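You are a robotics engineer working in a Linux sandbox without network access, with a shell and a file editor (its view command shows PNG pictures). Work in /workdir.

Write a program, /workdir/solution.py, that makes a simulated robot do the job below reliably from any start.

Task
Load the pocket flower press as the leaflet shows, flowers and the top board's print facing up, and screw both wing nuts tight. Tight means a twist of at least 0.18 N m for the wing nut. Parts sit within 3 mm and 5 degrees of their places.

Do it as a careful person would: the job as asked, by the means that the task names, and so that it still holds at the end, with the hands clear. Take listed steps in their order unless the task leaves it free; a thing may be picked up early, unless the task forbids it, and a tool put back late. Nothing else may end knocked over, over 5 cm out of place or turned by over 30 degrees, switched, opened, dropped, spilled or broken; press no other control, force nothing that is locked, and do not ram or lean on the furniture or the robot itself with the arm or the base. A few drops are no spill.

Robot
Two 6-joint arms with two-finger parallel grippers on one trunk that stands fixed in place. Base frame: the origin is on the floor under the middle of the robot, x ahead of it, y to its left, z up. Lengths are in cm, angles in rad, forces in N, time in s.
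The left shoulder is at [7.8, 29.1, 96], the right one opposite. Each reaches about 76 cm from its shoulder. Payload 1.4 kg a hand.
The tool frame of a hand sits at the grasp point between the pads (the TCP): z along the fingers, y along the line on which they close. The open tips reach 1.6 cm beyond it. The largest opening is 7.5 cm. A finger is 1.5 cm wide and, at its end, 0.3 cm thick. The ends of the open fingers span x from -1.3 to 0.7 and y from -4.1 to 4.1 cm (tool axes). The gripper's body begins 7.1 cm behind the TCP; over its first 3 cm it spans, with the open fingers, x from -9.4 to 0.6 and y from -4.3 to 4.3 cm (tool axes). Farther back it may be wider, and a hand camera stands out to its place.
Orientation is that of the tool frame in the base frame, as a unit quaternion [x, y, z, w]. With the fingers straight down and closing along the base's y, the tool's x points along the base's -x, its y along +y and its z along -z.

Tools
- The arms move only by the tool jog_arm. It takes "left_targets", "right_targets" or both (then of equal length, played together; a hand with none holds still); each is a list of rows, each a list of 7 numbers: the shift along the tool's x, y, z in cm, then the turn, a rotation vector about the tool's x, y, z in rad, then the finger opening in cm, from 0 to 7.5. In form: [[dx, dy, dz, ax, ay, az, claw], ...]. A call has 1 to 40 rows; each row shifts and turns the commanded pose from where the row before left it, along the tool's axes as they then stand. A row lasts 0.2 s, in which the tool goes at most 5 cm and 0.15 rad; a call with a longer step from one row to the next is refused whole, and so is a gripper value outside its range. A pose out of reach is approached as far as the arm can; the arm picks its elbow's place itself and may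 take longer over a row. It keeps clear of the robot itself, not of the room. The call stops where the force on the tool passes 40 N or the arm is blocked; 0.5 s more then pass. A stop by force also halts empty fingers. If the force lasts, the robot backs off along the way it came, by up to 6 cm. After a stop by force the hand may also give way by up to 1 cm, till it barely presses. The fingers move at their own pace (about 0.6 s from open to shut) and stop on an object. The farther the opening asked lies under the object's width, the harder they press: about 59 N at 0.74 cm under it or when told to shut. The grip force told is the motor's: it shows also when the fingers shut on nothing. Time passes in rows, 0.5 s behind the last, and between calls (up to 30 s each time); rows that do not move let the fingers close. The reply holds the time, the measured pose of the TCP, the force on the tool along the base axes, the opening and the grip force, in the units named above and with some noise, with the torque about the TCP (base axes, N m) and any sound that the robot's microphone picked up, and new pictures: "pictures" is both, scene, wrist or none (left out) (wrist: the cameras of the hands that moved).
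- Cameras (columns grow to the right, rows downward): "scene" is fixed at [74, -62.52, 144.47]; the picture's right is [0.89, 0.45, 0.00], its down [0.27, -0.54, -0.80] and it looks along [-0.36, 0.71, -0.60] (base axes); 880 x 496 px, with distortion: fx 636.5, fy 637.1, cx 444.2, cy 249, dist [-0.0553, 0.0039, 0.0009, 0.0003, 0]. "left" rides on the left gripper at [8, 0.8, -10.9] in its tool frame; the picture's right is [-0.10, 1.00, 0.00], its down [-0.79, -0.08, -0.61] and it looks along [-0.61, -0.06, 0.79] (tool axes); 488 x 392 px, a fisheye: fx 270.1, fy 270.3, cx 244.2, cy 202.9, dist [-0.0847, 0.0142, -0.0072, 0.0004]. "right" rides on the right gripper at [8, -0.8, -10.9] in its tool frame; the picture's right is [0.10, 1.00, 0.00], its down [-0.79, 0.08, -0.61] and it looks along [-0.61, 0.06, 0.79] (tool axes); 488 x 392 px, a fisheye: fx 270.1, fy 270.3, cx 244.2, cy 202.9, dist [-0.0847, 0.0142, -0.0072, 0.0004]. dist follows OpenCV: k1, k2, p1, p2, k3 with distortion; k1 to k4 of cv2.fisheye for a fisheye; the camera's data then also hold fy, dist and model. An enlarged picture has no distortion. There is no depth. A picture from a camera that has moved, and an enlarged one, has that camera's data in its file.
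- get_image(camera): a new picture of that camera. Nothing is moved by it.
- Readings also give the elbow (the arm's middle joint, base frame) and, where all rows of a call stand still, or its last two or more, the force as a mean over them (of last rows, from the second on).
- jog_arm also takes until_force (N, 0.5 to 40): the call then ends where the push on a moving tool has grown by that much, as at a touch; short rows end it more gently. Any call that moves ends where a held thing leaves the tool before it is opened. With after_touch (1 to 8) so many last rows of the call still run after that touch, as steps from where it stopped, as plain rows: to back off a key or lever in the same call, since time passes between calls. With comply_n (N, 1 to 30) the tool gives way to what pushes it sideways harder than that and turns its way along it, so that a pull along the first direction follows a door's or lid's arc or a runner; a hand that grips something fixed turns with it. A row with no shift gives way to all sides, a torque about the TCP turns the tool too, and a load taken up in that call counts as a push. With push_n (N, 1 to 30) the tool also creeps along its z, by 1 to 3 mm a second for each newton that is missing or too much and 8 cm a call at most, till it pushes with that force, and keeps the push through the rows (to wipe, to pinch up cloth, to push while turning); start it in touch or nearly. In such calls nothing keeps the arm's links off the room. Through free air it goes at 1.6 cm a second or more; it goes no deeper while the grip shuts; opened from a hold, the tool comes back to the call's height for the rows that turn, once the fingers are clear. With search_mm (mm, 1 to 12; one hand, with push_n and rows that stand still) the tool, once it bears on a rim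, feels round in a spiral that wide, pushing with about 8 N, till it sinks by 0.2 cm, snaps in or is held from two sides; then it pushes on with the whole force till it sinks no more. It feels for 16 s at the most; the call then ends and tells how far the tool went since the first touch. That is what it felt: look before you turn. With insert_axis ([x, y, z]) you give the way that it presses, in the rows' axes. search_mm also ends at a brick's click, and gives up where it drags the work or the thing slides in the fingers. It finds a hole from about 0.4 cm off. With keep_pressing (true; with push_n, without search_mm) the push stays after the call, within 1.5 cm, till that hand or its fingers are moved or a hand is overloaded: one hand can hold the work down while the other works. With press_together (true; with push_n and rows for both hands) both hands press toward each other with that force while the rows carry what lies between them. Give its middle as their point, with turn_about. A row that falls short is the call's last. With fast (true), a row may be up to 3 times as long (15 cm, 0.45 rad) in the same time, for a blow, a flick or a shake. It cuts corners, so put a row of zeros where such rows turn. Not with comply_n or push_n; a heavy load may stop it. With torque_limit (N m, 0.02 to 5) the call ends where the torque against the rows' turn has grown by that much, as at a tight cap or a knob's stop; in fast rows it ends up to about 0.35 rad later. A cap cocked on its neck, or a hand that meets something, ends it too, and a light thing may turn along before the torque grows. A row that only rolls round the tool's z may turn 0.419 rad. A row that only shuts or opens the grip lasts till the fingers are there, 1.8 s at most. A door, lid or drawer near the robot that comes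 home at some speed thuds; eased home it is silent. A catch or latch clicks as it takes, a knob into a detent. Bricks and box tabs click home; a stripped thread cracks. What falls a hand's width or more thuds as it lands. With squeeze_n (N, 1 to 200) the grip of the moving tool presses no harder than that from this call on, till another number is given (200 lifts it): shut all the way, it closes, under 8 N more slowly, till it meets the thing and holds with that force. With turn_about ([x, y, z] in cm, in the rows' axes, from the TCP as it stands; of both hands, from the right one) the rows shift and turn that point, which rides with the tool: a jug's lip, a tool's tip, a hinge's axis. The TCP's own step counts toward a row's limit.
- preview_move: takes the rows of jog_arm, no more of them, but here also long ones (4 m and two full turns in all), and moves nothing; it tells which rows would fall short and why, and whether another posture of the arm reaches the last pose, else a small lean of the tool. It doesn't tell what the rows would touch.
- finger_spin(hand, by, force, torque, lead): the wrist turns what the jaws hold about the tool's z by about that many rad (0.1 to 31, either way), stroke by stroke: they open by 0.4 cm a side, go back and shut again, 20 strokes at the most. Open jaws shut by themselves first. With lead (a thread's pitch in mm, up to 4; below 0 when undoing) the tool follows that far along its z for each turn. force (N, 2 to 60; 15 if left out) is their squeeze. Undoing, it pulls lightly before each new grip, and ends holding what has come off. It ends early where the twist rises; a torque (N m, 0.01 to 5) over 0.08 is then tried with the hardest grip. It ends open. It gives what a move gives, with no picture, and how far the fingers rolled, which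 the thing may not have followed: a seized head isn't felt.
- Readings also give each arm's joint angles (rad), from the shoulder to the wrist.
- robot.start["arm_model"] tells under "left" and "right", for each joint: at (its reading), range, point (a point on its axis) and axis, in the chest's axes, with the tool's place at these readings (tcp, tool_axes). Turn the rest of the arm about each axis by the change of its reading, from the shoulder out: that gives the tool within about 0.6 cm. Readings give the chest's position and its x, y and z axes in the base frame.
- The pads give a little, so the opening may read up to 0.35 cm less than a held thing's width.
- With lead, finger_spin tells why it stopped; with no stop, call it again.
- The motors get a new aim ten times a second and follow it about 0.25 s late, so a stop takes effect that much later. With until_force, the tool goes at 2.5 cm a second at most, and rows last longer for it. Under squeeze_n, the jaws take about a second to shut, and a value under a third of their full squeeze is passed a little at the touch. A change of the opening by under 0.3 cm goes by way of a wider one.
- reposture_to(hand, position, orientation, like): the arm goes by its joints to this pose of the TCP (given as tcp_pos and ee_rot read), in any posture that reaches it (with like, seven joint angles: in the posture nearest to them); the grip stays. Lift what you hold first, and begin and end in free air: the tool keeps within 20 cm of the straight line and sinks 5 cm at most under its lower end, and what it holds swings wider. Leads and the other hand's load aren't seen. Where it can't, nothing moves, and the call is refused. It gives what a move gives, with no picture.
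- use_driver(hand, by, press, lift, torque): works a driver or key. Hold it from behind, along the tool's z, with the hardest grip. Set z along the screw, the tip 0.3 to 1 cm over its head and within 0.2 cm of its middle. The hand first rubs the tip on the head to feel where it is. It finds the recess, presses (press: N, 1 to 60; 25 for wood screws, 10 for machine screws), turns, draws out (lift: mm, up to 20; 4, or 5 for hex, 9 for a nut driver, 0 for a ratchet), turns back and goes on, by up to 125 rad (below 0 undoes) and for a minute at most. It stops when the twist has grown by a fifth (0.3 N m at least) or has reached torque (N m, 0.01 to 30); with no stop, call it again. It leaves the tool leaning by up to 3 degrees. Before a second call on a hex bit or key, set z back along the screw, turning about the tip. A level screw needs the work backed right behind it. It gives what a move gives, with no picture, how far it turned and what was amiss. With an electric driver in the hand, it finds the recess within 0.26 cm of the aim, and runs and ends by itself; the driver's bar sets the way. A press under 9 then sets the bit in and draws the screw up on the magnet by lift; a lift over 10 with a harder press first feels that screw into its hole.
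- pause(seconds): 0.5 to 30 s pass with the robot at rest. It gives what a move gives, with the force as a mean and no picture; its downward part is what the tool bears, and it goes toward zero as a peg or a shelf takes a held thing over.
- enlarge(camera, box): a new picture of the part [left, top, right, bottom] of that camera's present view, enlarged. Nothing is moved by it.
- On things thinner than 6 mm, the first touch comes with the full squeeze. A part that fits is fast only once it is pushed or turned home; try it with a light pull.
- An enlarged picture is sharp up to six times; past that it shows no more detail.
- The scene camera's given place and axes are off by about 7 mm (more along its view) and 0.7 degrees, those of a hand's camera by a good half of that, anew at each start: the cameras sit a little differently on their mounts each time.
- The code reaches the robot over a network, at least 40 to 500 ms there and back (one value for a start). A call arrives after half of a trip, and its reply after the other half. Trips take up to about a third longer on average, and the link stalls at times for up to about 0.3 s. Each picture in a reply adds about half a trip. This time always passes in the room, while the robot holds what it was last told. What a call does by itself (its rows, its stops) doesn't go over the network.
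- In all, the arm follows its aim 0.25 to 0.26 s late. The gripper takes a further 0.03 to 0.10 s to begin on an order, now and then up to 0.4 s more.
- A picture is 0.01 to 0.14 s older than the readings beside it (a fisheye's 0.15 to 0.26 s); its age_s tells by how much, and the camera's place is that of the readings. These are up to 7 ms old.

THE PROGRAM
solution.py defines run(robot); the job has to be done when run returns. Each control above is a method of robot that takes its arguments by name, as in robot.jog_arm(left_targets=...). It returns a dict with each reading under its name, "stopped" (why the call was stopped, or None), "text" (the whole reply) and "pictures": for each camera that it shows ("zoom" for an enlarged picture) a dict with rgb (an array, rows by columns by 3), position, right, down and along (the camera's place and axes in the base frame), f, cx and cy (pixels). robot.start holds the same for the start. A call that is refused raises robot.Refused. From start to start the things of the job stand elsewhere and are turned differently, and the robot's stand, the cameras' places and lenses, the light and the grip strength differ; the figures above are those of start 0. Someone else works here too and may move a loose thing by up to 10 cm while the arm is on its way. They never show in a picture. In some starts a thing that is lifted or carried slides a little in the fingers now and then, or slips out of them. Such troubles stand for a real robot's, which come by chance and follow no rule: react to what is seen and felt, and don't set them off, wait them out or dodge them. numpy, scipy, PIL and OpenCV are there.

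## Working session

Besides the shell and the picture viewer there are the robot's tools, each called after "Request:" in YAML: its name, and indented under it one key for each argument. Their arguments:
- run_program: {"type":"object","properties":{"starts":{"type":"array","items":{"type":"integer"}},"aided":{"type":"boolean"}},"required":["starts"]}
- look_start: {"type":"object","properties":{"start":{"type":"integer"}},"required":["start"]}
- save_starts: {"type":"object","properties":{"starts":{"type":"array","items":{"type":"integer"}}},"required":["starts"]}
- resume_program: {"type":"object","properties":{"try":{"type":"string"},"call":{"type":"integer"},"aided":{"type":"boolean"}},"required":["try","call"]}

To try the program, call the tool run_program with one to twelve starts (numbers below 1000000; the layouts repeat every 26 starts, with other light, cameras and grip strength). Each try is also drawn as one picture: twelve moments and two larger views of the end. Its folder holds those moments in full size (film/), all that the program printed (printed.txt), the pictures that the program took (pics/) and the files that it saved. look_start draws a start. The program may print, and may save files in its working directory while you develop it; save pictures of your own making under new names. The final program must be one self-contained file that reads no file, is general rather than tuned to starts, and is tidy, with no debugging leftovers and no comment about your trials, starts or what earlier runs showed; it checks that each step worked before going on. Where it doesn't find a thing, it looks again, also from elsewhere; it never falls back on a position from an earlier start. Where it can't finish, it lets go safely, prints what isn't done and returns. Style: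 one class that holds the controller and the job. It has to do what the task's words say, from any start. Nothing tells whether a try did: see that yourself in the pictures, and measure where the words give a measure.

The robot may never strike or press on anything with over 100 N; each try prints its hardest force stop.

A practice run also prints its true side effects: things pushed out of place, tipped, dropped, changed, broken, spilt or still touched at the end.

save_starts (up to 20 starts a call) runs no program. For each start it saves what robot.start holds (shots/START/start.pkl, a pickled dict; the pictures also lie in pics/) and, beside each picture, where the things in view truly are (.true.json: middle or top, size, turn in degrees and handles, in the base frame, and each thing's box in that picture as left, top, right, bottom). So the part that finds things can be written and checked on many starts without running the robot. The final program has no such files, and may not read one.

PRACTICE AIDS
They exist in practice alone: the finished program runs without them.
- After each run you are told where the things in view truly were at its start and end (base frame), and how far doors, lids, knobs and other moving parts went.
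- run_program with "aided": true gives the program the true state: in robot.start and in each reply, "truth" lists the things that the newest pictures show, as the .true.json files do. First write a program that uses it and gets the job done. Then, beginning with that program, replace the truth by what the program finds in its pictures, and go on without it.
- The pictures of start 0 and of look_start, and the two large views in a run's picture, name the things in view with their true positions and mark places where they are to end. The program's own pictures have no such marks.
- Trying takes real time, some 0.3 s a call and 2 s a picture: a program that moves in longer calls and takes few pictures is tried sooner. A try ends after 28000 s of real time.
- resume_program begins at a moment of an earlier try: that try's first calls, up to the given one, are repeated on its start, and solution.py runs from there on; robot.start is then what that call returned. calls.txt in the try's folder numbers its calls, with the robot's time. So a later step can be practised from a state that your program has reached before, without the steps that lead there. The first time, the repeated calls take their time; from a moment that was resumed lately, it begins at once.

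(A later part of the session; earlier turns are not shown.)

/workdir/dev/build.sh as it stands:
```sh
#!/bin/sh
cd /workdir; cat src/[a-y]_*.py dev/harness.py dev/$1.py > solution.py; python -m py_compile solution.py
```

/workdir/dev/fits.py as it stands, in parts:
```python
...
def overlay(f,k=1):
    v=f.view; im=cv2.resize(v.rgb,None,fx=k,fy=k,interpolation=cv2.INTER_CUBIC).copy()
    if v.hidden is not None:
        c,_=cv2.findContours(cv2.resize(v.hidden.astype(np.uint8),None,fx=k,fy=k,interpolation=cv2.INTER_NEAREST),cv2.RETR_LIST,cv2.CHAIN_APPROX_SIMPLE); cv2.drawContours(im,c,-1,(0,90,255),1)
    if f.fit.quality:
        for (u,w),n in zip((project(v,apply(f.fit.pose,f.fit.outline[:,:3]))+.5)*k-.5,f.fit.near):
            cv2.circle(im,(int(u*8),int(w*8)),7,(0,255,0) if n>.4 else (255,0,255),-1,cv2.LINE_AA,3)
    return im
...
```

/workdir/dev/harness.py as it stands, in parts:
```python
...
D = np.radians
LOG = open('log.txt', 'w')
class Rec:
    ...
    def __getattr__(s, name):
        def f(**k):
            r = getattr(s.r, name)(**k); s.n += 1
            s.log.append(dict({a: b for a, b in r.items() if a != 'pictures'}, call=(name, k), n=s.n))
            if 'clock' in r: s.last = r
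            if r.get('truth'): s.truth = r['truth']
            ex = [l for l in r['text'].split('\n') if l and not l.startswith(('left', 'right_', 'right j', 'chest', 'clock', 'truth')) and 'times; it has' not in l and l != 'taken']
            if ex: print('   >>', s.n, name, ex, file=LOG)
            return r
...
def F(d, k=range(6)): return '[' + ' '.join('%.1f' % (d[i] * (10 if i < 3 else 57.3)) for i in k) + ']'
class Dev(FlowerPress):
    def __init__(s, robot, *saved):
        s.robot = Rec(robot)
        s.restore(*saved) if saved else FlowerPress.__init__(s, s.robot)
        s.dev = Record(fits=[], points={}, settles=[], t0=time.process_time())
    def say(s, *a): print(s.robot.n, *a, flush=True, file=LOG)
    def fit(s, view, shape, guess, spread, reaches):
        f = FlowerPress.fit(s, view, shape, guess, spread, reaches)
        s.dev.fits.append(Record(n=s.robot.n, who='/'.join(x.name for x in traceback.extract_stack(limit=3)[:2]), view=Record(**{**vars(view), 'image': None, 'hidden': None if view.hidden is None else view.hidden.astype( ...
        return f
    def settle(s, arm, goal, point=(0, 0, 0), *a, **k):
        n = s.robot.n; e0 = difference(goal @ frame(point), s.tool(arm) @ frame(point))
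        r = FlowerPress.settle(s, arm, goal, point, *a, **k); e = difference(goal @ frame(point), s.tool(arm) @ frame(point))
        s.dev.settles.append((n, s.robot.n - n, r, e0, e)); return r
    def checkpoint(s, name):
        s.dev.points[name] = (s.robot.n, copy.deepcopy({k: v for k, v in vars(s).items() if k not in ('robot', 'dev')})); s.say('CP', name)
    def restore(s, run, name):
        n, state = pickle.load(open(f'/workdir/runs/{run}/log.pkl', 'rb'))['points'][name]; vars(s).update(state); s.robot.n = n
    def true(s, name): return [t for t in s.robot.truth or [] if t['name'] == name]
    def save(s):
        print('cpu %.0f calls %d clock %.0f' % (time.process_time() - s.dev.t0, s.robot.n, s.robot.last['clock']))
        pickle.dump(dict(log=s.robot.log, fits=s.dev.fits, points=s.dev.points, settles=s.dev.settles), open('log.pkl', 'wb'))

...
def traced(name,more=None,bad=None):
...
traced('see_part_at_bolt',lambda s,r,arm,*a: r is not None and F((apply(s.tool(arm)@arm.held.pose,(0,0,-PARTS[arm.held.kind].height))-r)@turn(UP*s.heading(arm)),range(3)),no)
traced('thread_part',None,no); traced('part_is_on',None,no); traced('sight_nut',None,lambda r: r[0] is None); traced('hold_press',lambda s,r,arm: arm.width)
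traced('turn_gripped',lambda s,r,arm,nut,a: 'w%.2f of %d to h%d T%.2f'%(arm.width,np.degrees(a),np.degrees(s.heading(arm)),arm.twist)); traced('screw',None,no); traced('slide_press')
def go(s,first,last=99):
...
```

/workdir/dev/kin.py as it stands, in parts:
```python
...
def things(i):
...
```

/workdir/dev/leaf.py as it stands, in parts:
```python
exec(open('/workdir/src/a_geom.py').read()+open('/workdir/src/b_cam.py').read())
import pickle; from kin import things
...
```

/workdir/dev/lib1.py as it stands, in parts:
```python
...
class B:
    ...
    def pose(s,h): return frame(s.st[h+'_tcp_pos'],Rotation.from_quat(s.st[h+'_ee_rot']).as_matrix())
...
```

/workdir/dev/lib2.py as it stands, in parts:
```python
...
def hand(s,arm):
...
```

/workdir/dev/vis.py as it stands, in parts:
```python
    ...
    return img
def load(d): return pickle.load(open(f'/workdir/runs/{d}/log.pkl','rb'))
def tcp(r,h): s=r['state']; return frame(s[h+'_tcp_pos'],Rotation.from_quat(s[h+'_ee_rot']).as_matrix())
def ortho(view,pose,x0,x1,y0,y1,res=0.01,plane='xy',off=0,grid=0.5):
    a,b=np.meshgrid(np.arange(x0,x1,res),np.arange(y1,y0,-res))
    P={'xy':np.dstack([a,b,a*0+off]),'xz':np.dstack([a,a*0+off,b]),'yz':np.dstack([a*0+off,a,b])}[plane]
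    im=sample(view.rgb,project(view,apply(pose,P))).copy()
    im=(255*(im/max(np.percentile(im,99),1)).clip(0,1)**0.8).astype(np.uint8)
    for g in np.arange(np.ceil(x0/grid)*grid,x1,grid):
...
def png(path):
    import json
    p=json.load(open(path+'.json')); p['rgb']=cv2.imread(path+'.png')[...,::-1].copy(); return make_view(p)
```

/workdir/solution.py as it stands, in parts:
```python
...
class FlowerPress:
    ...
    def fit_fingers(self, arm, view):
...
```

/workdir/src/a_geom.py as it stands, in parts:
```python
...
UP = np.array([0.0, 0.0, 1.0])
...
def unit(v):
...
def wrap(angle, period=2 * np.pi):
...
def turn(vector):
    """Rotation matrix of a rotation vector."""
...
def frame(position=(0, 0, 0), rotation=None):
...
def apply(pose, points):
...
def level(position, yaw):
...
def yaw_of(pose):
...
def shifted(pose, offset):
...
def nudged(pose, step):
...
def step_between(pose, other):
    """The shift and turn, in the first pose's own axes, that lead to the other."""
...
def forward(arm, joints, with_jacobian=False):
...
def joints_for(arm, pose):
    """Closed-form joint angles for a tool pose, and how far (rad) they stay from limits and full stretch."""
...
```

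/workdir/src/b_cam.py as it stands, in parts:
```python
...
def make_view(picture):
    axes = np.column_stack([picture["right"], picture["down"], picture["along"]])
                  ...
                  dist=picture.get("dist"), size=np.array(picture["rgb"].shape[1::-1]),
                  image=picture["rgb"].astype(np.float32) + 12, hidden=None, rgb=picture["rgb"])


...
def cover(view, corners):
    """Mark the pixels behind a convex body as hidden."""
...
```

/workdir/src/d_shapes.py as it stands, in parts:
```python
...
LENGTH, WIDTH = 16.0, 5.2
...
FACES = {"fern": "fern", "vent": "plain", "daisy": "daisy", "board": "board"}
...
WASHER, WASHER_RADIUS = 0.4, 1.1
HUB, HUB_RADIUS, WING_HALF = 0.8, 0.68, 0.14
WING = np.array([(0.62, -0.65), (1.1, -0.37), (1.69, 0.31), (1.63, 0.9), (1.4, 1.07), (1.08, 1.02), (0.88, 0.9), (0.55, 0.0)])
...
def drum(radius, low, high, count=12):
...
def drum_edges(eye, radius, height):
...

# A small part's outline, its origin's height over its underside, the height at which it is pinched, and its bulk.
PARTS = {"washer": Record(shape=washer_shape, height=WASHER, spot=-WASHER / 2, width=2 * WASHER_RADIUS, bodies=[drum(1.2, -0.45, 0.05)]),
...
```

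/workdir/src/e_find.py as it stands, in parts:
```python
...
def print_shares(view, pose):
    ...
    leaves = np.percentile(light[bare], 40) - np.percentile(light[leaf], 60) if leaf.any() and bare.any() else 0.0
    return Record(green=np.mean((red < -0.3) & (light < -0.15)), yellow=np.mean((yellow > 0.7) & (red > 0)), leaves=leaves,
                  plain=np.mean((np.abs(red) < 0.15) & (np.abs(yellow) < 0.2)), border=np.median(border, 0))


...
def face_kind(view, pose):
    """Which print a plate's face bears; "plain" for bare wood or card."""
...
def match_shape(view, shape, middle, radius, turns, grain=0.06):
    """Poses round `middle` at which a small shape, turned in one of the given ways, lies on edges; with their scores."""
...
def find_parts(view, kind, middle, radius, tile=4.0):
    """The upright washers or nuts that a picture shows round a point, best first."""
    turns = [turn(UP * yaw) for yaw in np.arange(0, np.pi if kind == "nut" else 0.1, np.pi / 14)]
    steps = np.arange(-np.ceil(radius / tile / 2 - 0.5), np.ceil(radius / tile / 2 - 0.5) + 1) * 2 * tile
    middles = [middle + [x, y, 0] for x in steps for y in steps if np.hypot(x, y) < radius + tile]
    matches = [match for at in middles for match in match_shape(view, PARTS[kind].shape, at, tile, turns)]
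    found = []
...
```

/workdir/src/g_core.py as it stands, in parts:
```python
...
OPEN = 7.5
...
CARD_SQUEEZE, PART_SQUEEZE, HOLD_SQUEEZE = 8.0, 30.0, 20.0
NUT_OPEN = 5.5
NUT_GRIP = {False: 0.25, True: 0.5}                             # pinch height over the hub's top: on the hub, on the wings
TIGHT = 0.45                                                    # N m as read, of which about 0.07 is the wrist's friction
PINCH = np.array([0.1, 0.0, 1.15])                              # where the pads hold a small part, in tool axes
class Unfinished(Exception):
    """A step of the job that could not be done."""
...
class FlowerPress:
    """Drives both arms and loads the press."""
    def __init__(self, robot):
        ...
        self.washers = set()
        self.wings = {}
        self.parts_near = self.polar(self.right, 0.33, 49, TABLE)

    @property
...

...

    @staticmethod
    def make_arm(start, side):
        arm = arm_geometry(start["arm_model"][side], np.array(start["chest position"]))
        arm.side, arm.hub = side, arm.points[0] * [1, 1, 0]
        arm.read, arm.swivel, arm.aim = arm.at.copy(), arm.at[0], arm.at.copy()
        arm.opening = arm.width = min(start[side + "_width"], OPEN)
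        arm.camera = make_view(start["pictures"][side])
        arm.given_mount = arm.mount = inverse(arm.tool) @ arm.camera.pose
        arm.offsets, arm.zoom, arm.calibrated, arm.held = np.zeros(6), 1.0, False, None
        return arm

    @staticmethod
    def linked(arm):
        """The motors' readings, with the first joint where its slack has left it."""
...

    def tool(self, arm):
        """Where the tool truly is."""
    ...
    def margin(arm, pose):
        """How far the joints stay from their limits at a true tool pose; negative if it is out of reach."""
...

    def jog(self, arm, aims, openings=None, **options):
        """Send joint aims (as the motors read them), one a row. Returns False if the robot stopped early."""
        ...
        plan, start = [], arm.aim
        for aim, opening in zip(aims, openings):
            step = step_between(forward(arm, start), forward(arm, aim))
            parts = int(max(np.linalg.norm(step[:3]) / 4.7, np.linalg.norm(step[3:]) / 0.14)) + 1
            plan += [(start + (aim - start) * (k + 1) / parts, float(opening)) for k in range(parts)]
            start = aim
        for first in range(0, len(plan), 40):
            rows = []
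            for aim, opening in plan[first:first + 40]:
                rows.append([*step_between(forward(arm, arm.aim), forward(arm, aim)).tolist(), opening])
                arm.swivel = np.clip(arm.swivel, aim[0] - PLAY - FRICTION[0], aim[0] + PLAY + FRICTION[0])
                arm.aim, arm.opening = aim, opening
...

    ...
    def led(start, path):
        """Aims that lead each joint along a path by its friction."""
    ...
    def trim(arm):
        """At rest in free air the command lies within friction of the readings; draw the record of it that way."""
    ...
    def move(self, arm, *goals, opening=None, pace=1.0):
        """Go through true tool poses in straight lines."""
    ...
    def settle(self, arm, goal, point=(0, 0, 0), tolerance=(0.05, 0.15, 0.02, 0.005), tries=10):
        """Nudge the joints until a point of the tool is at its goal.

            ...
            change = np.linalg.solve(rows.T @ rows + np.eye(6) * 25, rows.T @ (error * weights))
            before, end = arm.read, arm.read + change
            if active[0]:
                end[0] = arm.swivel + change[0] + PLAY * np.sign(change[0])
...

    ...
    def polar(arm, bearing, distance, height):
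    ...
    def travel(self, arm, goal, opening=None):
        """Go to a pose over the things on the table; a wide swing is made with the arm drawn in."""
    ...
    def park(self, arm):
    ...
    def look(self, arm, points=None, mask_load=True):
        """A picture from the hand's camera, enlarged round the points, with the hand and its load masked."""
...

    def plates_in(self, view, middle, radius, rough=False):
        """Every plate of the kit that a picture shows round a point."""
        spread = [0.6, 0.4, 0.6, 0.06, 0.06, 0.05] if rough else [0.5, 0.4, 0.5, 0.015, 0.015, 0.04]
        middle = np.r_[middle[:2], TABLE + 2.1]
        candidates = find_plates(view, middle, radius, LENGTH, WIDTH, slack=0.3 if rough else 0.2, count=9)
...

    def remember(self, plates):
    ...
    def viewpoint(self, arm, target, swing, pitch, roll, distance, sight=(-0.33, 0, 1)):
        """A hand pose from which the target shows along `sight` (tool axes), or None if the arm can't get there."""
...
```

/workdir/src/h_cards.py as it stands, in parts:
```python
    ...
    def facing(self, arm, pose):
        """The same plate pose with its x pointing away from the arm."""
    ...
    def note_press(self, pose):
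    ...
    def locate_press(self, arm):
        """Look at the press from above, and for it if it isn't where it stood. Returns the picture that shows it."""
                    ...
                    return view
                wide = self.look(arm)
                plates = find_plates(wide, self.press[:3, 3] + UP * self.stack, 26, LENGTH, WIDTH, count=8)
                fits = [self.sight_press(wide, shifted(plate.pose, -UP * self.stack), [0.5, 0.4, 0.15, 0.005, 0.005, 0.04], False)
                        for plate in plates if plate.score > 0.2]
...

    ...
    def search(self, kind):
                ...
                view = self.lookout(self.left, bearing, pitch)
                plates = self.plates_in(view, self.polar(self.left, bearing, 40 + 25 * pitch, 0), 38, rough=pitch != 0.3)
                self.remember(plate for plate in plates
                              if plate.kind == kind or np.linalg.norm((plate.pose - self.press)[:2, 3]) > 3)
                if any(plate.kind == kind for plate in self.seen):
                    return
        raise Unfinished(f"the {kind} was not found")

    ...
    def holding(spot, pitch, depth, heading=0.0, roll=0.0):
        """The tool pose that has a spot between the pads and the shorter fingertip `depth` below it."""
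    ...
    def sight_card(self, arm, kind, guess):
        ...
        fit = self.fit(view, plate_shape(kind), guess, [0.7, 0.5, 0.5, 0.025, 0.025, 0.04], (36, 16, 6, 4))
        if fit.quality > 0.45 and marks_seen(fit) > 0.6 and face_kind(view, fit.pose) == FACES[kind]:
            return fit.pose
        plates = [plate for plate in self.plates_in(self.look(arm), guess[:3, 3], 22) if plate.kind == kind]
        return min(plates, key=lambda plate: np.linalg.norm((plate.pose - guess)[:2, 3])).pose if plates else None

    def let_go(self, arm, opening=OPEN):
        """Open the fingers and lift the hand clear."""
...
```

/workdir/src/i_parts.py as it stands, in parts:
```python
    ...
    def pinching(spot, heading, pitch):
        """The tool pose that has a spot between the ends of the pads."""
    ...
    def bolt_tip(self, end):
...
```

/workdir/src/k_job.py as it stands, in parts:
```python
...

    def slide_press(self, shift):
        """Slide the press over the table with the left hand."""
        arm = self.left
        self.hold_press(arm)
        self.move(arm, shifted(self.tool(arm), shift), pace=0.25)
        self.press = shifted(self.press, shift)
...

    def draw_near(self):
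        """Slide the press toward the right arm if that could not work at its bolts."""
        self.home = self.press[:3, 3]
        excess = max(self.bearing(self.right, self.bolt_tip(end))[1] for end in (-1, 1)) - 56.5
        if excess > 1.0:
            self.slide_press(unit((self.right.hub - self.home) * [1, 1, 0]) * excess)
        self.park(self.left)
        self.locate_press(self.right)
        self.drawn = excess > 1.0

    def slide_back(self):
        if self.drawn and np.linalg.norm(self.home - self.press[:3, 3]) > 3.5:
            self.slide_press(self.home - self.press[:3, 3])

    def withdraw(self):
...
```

```bash
cd /workdir; cp -r src dev/src_031; cat > src/j_screw.py <<'E'

    # ---- screwing --------------------------------------------------------------------------------------------

    def own_end(self, arm):
        """The end of the press that this arm works at while the other one holds."""
        near_left = min((-1, 1), key=lambda end: self.bearing(self.left, self.bolt_tip(end))[1])
        return near_left if arm is self.left else -near_left

    def plan_swing(self, arm, end):
        """The pitch for work at a nut, and the headings between which the hand swings, clear of the other hand."""
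        spot = self.bolt_tip(end) + UP * 0.7
        bearing, inward = self.bearing(arm, spot)[0], yaw_of(self.press) + (end > 0) * np.pi
        headings, best = bearing + np.radians(np.arange(-78, 79, 3)), None
        for pitch in np.radians(range(21 if arm is self.right else 30, 46, 3)):
            free = [heading for heading in headings
                    if abs(wrap(heading - inward)) < 2.38 and self.margin(arm, self.pinching(spot, heading, pitch)) > 0.22]
            merit = min(free[-1] - free[0], 1.9) - 0.5 * pitch if free else -np.inf
            if free and (best is None or merit > best.merit):
                low = max(min(bearing - 0.9, free[-1] - 1.9), free[0])
                best = Record(merit=merit, pitch=pitch, low=low, high=min(free[-1], low + 1.9))
        if best is None:
            raise Unfinished("a bolt lies out of reach")
        return best

    def sight_nut(self, arm, guess):
        """The pose of the nut that sits on a bolt about at `guess`, however it is turned, and its gap to the washer."""
        view = self.look(arm, apply(guess, drum(3.0, -1.4, 1.2)))
        spread = [0.4, 0.4, 0.3, 0.015, 0.015, 0.2]
        fit = self.fit(view, nut_shape, guess, spread, (60, 12, 4))
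        if fit.quality < 0.65:
            matches = sorted(match_shape(view, nut_shape, guess[:3, 3], 2.0, PARTS["nut"].turns), key=lambda match: -match.score)
            fits = [self.fit(view, nut_shape, match.pose, spread, (20, 8, 4)) for match in matches[:2]]
            fit = max(fits + [fit], key=lambda fit: fit.quality)
        if fit.quality < 0.55:
            return None, None
        nut = level(fit.pose[:3, 3], yaw_of(fit.pose))
        for body in PARTS["nut"].bodies:
            cover(view, apply(nut, body))
        washer = self.fit(view, lambda eye: drum_edges(eye, WASHER_RADIUS, WASHER), shifted(nut, -UP * (HUB + 0.15)),
                          [0.03, 0.03, 0.3, 0.005, 0.005, 0.01], (40, 10, 4))
        return nut, (nut[2, 3] - HUB - washer.pose[2, 3] if washer.quality > 0.5 else None)

    def reach_nut(self, arm, end, swing):
        """Bring the open hand over the nut at one end. Returns the nut's pose and gap, or None if none shows there."""
        guess = level(self.bolt_tip(end) + UP * 0.45, self.wings.get(end, 0.0))
        for share in (0.5, 0.8, 0.2):
            self.travel(arm, self.pinching(guess[:3, 3] + UP * 3.6, swing.low + share * (swing.high - swing.low), swing.pitch), NUT_OPEN)
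            nut, gap = self.sight_nut(arm, guess)
            if nut is not None:
                return nut, gap
        return None, None

    @staticmethod
    def by_tips(nut, heading):
        """Whether fingers at this heading close on the tips of the wings rather than on the hub."""
        return bool(abs(wrap(heading - yaw_of(nut), np.pi)) > np.pi / 4)

    def ring_nut(self, arm, nut, gap, swing):
        """Open the fingers, swing them back round the nut and look at it again. Returns its pose and gap."""
        def around(heading):
            height = 0.5 if self.by_tips(nut, heading) else 0.18 - 0.5 * np.clip(gap, 0, 0.4)
            return self.pinching(nut[:3, 3] + UP * height, heading, swing.pitch)

        def square_to_wings():
            return np.clip(swing.high + 0.25 - (swing.high + 0.25 - yaw_of(nut)) % (np.pi / 2), swing.low, swing.high)

        heading = square_to_wings()
        turned, here = wrap(heading - self.heading(arm)), apply(self.tool(arm), PINCH)
        way = apply(around(heading), PINCH) - here
        shares = np.linspace(0, 1, int(max(abs(turned) / 0.13, np.linalg.norm(way) / 0.5)) + 2)[1:]
        poses = [self.pinching(here + way * share, heading - turned * (1 - share), swing.pitch) for share in shares]
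        aims = self.led(arm.read, [joints_for(arm, pose)[0] - arm.offsets for pose in poses])
        self.jog(arm, [arm.aim] + aims + [aims[-1], joints_for(arm, poses[-1])[0] - arm.offsets], NUT_OPEN)
        self.trim(arm)
        for _ in range(3):
            nut, seen = self.sight_nut(arm, nut)
            if nut is None:
                return None, gap
            gap = gap if seen is None else min(seen, (seen + gap) / 2) if abs(seen - gap) < 0.1 else (seen + gap) / 2
            heading = square_to_wings()
            if abs(wrap(heading - self.heading(arm))) > 0.4:
                self.move(arm, around(heading), pace=0.8)
                continue
            far = np.linalg.norm((around(heading) - self.tool(arm))[:3, 3]) > 1.0
            self.settle(arm, around(heading), PINCH, (0.15, 0.13, 0.03, 0.08) if gap < NEARLY_DOWN else (0.3, 0.2, 0.05, 0.15), 4)
            if not far:
                break
        return nut, gap

    def turn_nut(self, arm, nut, swing, gently):
        """Grip the nut and turn it clockwise to the end of the swing. Returns whether it bore the full twist."""
        def joints_at(angle):
            return joints_for(arm, level(axis, -angle) @ frame(-axis) @ start)[0] - arm.offsets + slack

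        if gently:
            self.grip(arm, 0.0, 200)
            if abs(arm.width - (3.25 if self.by_tips(nut, self.heading(arm)) else 1.25)) > 0.2:
                return False
        start, axis, slack, first = self.tool(arm), nut[:3, 3], arm.read - self.linked(arm), self.heading(arm)
        angle = max(wrap(first - swing.low), 0.05)
        path = [joints_at(share) for share in np.linspace(0, angle, int(angle / (0.05 if gently else 0.13)) + 2)[1:]]
        aims = [arm.aim] + self.led(arm.read, path)
        if self.jog(arm, aims, 0.0, squeeze_n=200, torque_limit=0.22 if gently else 0.45) and arm.twist < 0.22:
            return False
        turned, borne = wrap(first - self.heading(arm)), 0
        for _ in range(24):
            if arm.twist < TIGHT:
                turned += np.clip((TIGHT + 0.08 - arm.twist) / (6.0 if arm is self.right else 3.0), 0.01, 0.08)
            if arm.width < 1.0 or wrap(swing.low - self.heading(arm)) > 0.1 or turned > angle + 0.6:
                break
            if not self.jog(arm, self.led(path[0], [joints_at(turned)]) * 4):
                break
            borne = borne + 1 if arm.twist > TIGHT else 0
            if borne == 2:
                break
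        self.jog(arm, [arm.read] * 3)
        return borne == 2

    def screw(self, arm):
        """Run the nut at this arm's end down by quarter turns. Returns whether it ends tight on its washer."""
        end = self.own_end(arm)
        swing = self.plan_swing(arm, end)
        nut, gap, tight = None, 0.0, False
        for _ in range(40):
            if nut is None:
                nut, seen = self.reach_nut(arm, end, swing)
                gap = gap if seen is None else seen
            if nut is None:
                break
            nut, gap = self.ring_nut(arm, nut, gap, swing)
            if nut is None:
                self.let_go(arm, NUT_OPEN)
                continue
            first = self.heading(arm)
            tight = self.turn_nut(arm, nut, swing, gap < NEARLY_DOWN) and gap < NEARLY_DOWN + 0.03
            turned = wrap(first - self.heading(arm))
            nut, gap = level(nut[:3, 3], yaw_of(nut) - turned), gap - LEAD * turned / (2 * np.pi)
            self.wings[end] = yaw_of(nut)
            self.note_press(shifted(self.press, nut[:3, 3] - self.bolt_tip(end)))
            if tight:
                break
        self.let_go(arm, NUT_OPEN)
        return tight

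    def hold_press(self):
        """Take the top board by its sides with the left hand."""
        arm = self.left
        for _ in range(3):
            self.locate_press(arm)
            grip = self.facing(arm, self.press) @ self.holding(np.array([-5.6, 0, self.stack - 0.3]), 0.62, 0.45)
            self.travel(arm, shifted(grip, UP * 5), OPEN)
            self.move(arm, grip, pace=0.5)
            self.settle(arm, grip, tolerance=(0.12, 0.12, 0.02, 0.015), tries=5)
            self.grip(arm, 0.0, HOLD_SQUEEZE)
            if abs(arm.width - WIDTH) < 0.3:
                return
            self.let_go(arm)
        raise Unfinished("the press could not be held")

    def brace_press(self):
        """Set the right hand's fingertips beside the top board, where screwing at the other end would swing it."""
        arm = self.right
        self.locate_press(arm)
        end = self.own_end(arm)
        spot = apply(self.press, (end * 6.2, -end * (WIDTH / 2 + 1.15), self.stack - 0.8))
        brace = self.pinching(spot, yaw_of(self.press) + end * np.pi / 2, 0.7)
        back = shifted(brace, apply(self.press, (0, -end, 0)) - self.press[:3, 3])
        self.travel(arm, shifted(back, UP * 5), 1.5)
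        self.move(arm, back, brace, pace=0.5)
        self.settle(arm, brace, PINCH, (0.12, 0.12, 0.03, 0.05), 5)

    def tighten(self, arm):
        """Screw the nut at this arm's end tight while the other hand keeps the press from turning."""
        helper = self.right if arm is self.left else self.left
        for _ in range(3):
            self.park(helper)
            self.locate_press(arm)
            press = self.press
            self.park(arm)
            self.hold_press() if helper is self.left else self.brace_press()
            self.press = press
            tight = self.screw(arm)
            self.park(arm)
            self.let_go(helper, OPEN if helper is self.left else helper.opening)
            if tight:
                return self.park(helper)
        raise Unfinished("a wing nut could not be screwed tight")
E
python - <<'E'
import re
def sub(f,a,b,n=1):
    s=open(f).read(); assert a in s,(f,a); open(f,'w').write(s.replace(a,b) if n==0 else s.replace(a,b,n))
g='/workdir/src/g_core.py'
sub(g,'''NUT_GRIP = {False: 0.25, True: 0.5}                             # pinch height over the hub's top: on the hub, on the wings
TIGHT = 0.45 ''','''LEAD, NEARLY_DOWN = 0.1, 0.07                                   # the thread's pitch; the gap under a nut that calls for care
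TIGHT = 0.38 ''')
sub(g,'''        for aim, opening in zip(aims, openings):
            step = step_between(forward(arm, start), forward(arm, aim))
            parts = int(max(np.linalg.norm(step[:3]) / 4.7, np.linalg.norm(step[3:]) / 0.14)) + 1
            plan += [(start + (aim - start) * (k + 1) / parts, float(opening)) for k in range(parts)]
            start = aim
        for first in range(0, len(plan), 40):
            rows = []
            for aim, opening in plan[first:first + 40]:
                rows.append([*step_between(forward(arm, arm.aim), forward(arm, aim)).tolist(), opening])
''','''        for aim, opening in zip(aims, openings):
            plan += [(*row, float(opening)) for row in self.rows_between(arm, start, aim)]
            start = aim
        for first in range(0, len(plan), 40):
            rows = []
            for aim, step, opening in plan[first:first + 40]:
                rows.append([*step.tolist(), opening])
''')
sub(g,'''    def jog(self, arm, aims,''','''    @staticmethod
    def rows_between(arm, start, aim):
        """The fewest rows that lead from one joint aim to the next, each as its aim and its step."""
        for count in itertools.count(1):
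            aims = np.linspace(start, aim, count + 1)
            poses = [forward(arm, joints) for joints in aims]
            steps = [step_between(*pair) for pair in zip(poses, poses[1:])]
            if all(np.linalg.norm(step[:3]) < 4.8 and np.linalg.norm(step[3:]) < 0.146 for step in steps):
                return list(zip(aims[1:], steps))

    def jog(self, arm, aims,''')
sub(g,'''            before, end = arm.read, arm.read + change
''','''            if np.abs(change).max() > 0.2:
                return False
            before, end = arm.read, arm.read + change
''')
sub(g,'''        self.wings = {}
''','''        self.wings = {}
        self.home = None
''')
sub('/workdir/src/e_find.py','''green=np.mean((red < -0.3) & (light < -0.15))''','''green=np.mean((red < -0.2) & (light < -0.1))''')
sub('/workdir/src/e_find.py','''    turns = [turn(UP * yaw) for yaw in np.arange(0, np.pi if kind == "nut" else 0.1, np.pi / 14)]
''','')
sub('/workdir/src/e_find.py','at, tile, turns)','at, tile, PARTS[kind].turns)')
d='/workdir/src/d_shapes.py'
s=open(d).read(); i=s.index("# A small part's outline")
open(d,'w').write(s[:i]+'''# A small part's outline, its origin's height over its underside, the height at which it is pinched, its width there,
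# the ways it may be turned, and its bulk.
PARTS = {"washer": Record(shape=washer_shape, height=WASHER, spot=-WASHER / 2, width=2 * WASHER_RADIUS, turns=[np.eye(3)],
                          bodies=[drum(1.2, -0.45, 0.05)]),
         "nut": Record(shape=nut_shape, height=HUB, spot=0.0, width=2 * HUB_RADIUS, turns=[turn(UP * np.pi * k / 14) for k in range(14)],
                       bodies=[drum(0.76, -0.85, 0.05)] + [
                           np.array([(side * x * 1.04, y, z) for x, z in WING for y in (-0.22, 0.22)]) for side in (1, -1)])}
''')
h='/workdir/src/h_cards.py'
sub(h,'face_kind(view, fit.pose) == FACES[kind]:\n            return fit.pose','face_kind(view, fit.pose) in (FACES[kind], None):\n            return fit.pose')
sub(h,'''        plates = [plate for plate in self.plates_in(self.look(arm), guess[:3, 3], 22) if plate.kind == kind]
''','''        wide = self.look(arm)
        plates = [plate for height in (2.1, 0.6) for plate in self.plates_in(wide, guess[:3, 3], 22, height=height) if plate.kind == kind]
''')
sub(h,'''                plates = self.plates_in(view, self.polar(self.left, bearing, 40 + 25 * pitch, 0), 38, rough=pitch != 0.3)
                self.remember(plate for plate in plates
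                              if plate.kind == kind or np.linalg.norm((plate.pose - self.press)[:2, 3]) > 3)
                if any(plate.kind == kind for plate in self.seen):
                    return
''','''                for height in (2.1, 0.6):
                    plates = self.plates_in(view, self.polar(self.left, bearing, 40 + 25 * pitch, 0), 38, pitch != 0.3, height)
                    self.remember(plate for plate in plates
                                  if plate.kind == kind or np.linalg.norm((plate.pose - self.press)[:2, 3]) > 3)
                    if any(plate.kind == kind for plate in self.seen):
                        return
''')
sub(g,'''    def plates_in(self, view, middle, radius, rough=False):
        """Every plate of the kit that a picture shows round a point."""''','''    @staticmethod
    def plates_in(view, middle, radius, rough=False, height=2.1):
        """Every plate of the kit that a picture shows round a point, about so high over the table."""''')
sub(g,'TABLE + 2.1]','TABLE + height]')
k='/workdir/src/k_job.py'
sub(k,'self.hold_press(arm)','self.hold_press()')
sub(k,'''        self.home = self.press[:3, 3]
        excess = max(self.bearing(self.right, self.bolt_tip(end))[1] for end in (-1, 1)) - 56.5
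        if excess > 1.0:
            self.slide_press(unit((self.right.hub - self.home) * [1, 1, 0]) * excess)
        self.park(self.left)
        self.locate_press(self.right)
        self.drawn = excess > 1.0

    def slide_back(self):
        if self.drawn and np.linalg.norm(self.home - self.press[:3, 3]) > 3.5:
            self.slide_press(self.home - self.press[:3, 3])
''','''        self.home = self.press[:3, 3]
        excess = self.bearing(self.right, self.bolt_tip(self.own_end(self.right)))[1] - 57.0
        if excess > 1.0:
            self.slide_press(self.home + unit((self.right.hub - self.home) * [1, 1, 0]) * excess)
        self.park(self.left)
        self.locate_press(self.right)

    def slide_back(self):
        self.locate_press(self.left)
        if np.linalg.norm(self.home - self.press[:3, 3]) > 3.5:
            self.slide_press(self.home)
''')
sub(k,'''    def slide_press(self, shift):
        """Slide the press over the table with the left hand."""
        arm = self.left
        self.hold_press()
''','''    def slide_press(self, place):
        """Slide the press over the table with the left hand."""
        arm = self.left
        self.hold_press()
        shift = place - self.press[:3, 3]
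''')
H='/workdir/dev/harness.py'
sub(H,"traced('hold_press',lambda s,r,arm: arm.width)","traced('hold_press',lambda s,r: s.left.width); traced('brace_press'); traced('plan_swing',lambda s,r,*a: np.degrees([r.pitch,r.low,r.high]))")
sub(H,"traced('turn_gripped',lambda s,r,arm,nut,a: 'w%.2f of %d to h%d T%.2f'%(arm.width,np.degrees(a),np.degrees(s.heading(arm)),arm.twist))","traced('turn_nut',lambda s,r,arm,nut,sw,g: 'w%.2f gent%d to h%d T%.2f t%d'%(arm.width,g,np.degrees(s.heading(arm)),arm.twist,s.robot.last['clock']))")
sub(H,"s.say('CP', name)","s.say('CP', name, 't%d wall%d' % (s.robot.last['clock'], time.time() - T0))")
sub(H,"LOG = open(","T0 = time.time()\nLOG = open(")
E
sh dev/build.sh e20
```

```text
(no output)
```

```bash
cd /workdir; python - <<'E'
f='/workdir/src/j_screw.py'; s=open(f).read()
s=s.replace("gap = gap if seen is None else min(seen, (seen + gap) / 2) if abs(seen - gap) < 0.1 else (seen + gap) / 2","gap = gap if seen is None else (seen + gap) / 2"); open(f,'w').write(s)
E
cat > dev/mock.py <<'E'
# kinematic mock for the screwing logic
import glob,pickle,sys
exec(compile(''.join(open(f).read() for f in sorted(glob.glob('/workdir/src/[a-y]_*.py'))),'all','exec'))
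np.set_printoptions(precision=2,suppress=True,linewidth=200)
class Mock:
    class Refused(Exception): pass
    def __init__(s,fp): s.fp=fp; s.q={a.side:a.read.copy() for a in fp.arms}; s.w={'left':7.5,'right':7.5}; s.t=0; s.nut={}; s.tw=0; s.n=0; s.minm=9
    def jog_arm(s,**k):
        side='left' if 'left_targets' in k else 'right'; arm=getattr(s.fp,side); T=forward(arm,s.q[side]); stopped=None; s.n+=1
        for r in k[side+'_targets']:
            assert np.linalg.norm(r[:3])<=5 and np.linalg.norm(r[3:6])<=.15
            T2=nudged(T,np.array(r[:6])); q,m=joints_for(arm,T2); s.minm=min(s.minm,m); s.t+=.2
            hd=lambda T: yaw_of(T@frame(rotation=turn(UP*np.pi/2)))
            N=s.nut.get(side)
            if N and r[6]==0 and N.on:
                d=wrap(hd(T)-hd(T2)); N.yaw-=d; N.left-=d; s.tw=max(0.05,-N.left*4)
                s.w[side]=3.25 if s.fp.by_tips(level((0,0,0),N.yaw),hd(T2)-np.pi/2) else 1.25
            else: s.w[side]=r[6] or 5.15; s.tw=0
            T=T2; s.q[side]=q
            if s.tw>k.get('torque_limit',9): stopped='torque'; break
        s.t+=.7; out=dict(stopped=stopped,text='')
        for a in s.fp.arms:
            P=forward(a,s.q[a.side]); out.update({a.side+'_joint angles':np.insert(s.q[a.side],2,0),a.side+'_tcp_pos':P[:3,3],a.side+'_ee_rot':Rotation.from_matrix(P[:3,:3]).as_quat(),a.side+'_width':s.w[a.side],a.side+'_torque':[0,0,s.tw]})
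        return out
class T(FlowerPress):
    def locate_press(s,arm): s.travel(arm,s.viewpoint(arm,s.press[:3,3],0,.1,0,24))
    def sight_nut(s,arm,guess):
        N=s.robot.nut[arm.side]; N.on=True; gap=N.left/2/np.pi*.1-.05
        return level(s.bolt_tip(s.own_end(arm))+UP*(.25+gap),N.yaw),gap
    def plan_swing(s,*a):
        r=FlowerPress.plan_swing(s,*a); print(np.degrees([r.pitch,r.low,r.high]).round(),end=' '); return r
from kin import things
st=pickle.load(open('/workdir/runs/031_start23/log.pkl','rb'))['points']['s10'][1]
import copy
for i in map(int,sys.argv[1:]):
    fp=T.__new__(T); vars(fp).update(copy.deepcopy(st)); b=[t for t in things(i) if t['name']=='pocket press base'][0]
    fp.press=level([*b['centre'][:2],78.2],wrap(np.radians(b['yaw']),np.pi)); fp.robot=Mock(fp)
    for a in fp.arms: a.aim=a.read.copy()
    print(i,end=' '); fp.draw_near()
    for arm in (fp.right,fp.left):
        fp.robot.nut={arm.side:Record(yaw=i*.7,left=37.,on=False)}; t=fp.robot.t; n=fp.robot.n
        fp.tighten(arm); print('t%.0f n%d m%.2f'%(fp.robot.t-t,fp.robot.n-n,fp.robot.minm),end=' | ')
    print()
E
cd dev; python mock.py 0 1 6 11 19 23 24 9 2>&1 | tail -20
```

```text
0 [ 24.  -6. 102.] t248 n70 m0.10 | [ 30. -78.  31.] t250 n70 m0.10 | 
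1 [ 21.   9. 114.] t252 n72 m0.13 | [ 30. -90.  19.] t250 n71 m0.13 | 
6 [ 42.   5. 104.] t245 n69 m0.15 | [ 30. -72.  37.] t248 n71 m0.15 | 
11 [ 21.   0. 105.] t248 n70 m0.12 | [ 30. -90.  18.] t252 n70 m0.12 | 
19 [ 39.  10. 103.] t253 n72 m0.14 | [ 30. -82.  27.] t252 n72 m0.14 | 
23 [45.  7. 97.] t259 n77 m0.21 | [ 30. -83.  26.] t249 n70 m0.21 | 
24 [ 21.   3. 111.] t244 n69 m0.19 | [ 30. -90.  19.] t246 n68 m0.19 | 
9 [27. -9. 99.] t248 n70 m0.16 | [ 30. -81.  28.] t249 n69 m0.16 | 
```

```bash
cd /workdir; free -g | head -2; df -h . | tail -1; du -sh runs/031_start23 runs/031_start23/log.pkl; cat runs/031_start*/printed.txt | grep cpu; cat > dev/e21.py <<E
def run(robot):
    if time.time() > $(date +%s) + 900:
        print('late'); return
    s=Dev(robot); go(s,0)
E
sh dev/build.sh e21
```

```text
               total        used        free      shared  buff/cache   available
Mem:               3           0           2           0           1           3
/dev/vda        252G  4.5G   77G   6% /
289M	runs/031_start23
UNFINISHED screwing the first wing nut a wing nut could not be screwed tight 279 sight_nut@269 sight_nut@271 sight_nut@273 screw@275 cpu 37 calls 281 clock 608
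UNFINISHED laying the fern the fern was not found 72 sight_card@42 take_card@42 cpu 48 calls 74 clock 185
UNFINISHED screwing the second wing nut a wing nut could not be screwed tight 754 see_part_at_bolt@511 sight_nut@740 sight_nut@744 sight_nut@746 sight_nut@748 screw@750 cpu 56 calls 756 clock 1644
sight_nut@367 sight_nut@384 sight_nut@401 cpu 46 calls 479 clock 993
```

```bash
cd /workdir; python - <<'E'
H='/workdir/dev/harness.py'; s=open(H).read()
a="view=Record(**{**vars(view), 'image': None, 'hidden': None if view.hidden is None else view.hidden.astype(np.uint8)}), guess=guess, spread=spread, reaches=reaches, fit=f))"
assert a in s
s=s.replace(a,"view=Record(**{**vars(view), 'image': None, 'rgb': view.jpg, 'hidden': None if view.hidden is None else cv2.imencode('.png', view.hidden.astype(np.uint8))[1]}), guess=guess, spread=spread, reaches=reaches, fit=Record(**{k: v.astype(np.float32) if k in ('outline', 'near') else v for k, v in vars(f).items() if k not in ('slopes', 'miss')})))")
s=s.replace("class Dev(FlowerPress):","""_make_view = make_view
def make_view(picture):
    v = _make_view(picture); v.jpg = cv2.imencode('.jpg', picture['rgb'], [cv2.IMWRITE_JPEG_QUALITY, 95])[1]; return v
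class Dev(FlowerPress):""")
s=s.replace("s.log.append(dict({a: b for a, b in r.items() if a != 'pictures'}","s.log.append(dict({a: b for a, b in r.items() if a not in ('pictures', 'text')}")
open(H,'w').write(s)
f='/workdir/src/b_cam.py'; s=open(f).read(); s=s.replace(', hidden=None, rgb=picture["rgb"])',', hidden=None)'); open(f,'w').write(s)
f='/workdir/dev/vis.py'; s=open(f).read()
s=s.replace("def load(d): return pickle.load(open(f'/workdir/runs/{d}/log.pkl','rb'))","""def load(d):
    L=pickle.load(open(f'/workdir/runs/{d}/log.pkl','rb')); return L
def opened(view):
    v=Record(**vars(view))
    if v.rgb.ndim<3:
        v.rgb=cv2.imdecode(v.rgb,1); v.hidden=None if v.hidden is None else cv2.imdecode(v.hidden,0)
    v.image=v.rgb.astype(np.float32)+12; v.hidden=None if v.hidden is None else v.hidden.astype(np.float32); return v""")
s=s.replace("p['rgb']=cv2.imread(path+'.png')[...,::-1].copy(); return make_view(p)","p['rgb']=cv2.imread(path+'.png')[...,::-1].copy(); v=make_view(p); v.rgb=p['rgb']; return v")
open(f,'w').write(s)
f='/workdir/dev/fits.py'; s=open(f).read(); s=s.replace("v=f.view; im","v=opened(f.view); im"); open(f,'w').write(s)
E
grep -n "rgb" src/*.py; cat > dev/e21.py <<E
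def run(robot):
    if time.time() > $(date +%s) + 900:
        print('late'); return
    s=Dev(robot); go(s,0)
E
sh dev/build.sh e21; cd dev; python - <<'E'
import pickle,os,time
os.makedirs('/tmp/w',exist_ok=True); os.chdir('/tmp/w')
exec(open('/workdir/solution.py').read())
class R: 
    Refused=KeyError
    start=pickle.load(open('/workdir/shots/0/start.pkl','rb'))
s=Dev(R); v=s.left.camera; v.opening=7.5; print(s.fit_fingers(s.left,v).quality); s.checkpoint('a'); s.save()
import resource; print(resource.getrusage(0).ru_maxrss/1e3)
E
```

```text
src/b_cam.py:25:                  dist=picture.get("dist"), size=np.array(picture["rgb"].shape[1::-1]),
src/b_cam.py:26:                  image=picture["rgb"].astype(np.float32) + 12, hidden=None)
0.8869221532090749
cpu 0 calls 0 clock 0
122.06
```

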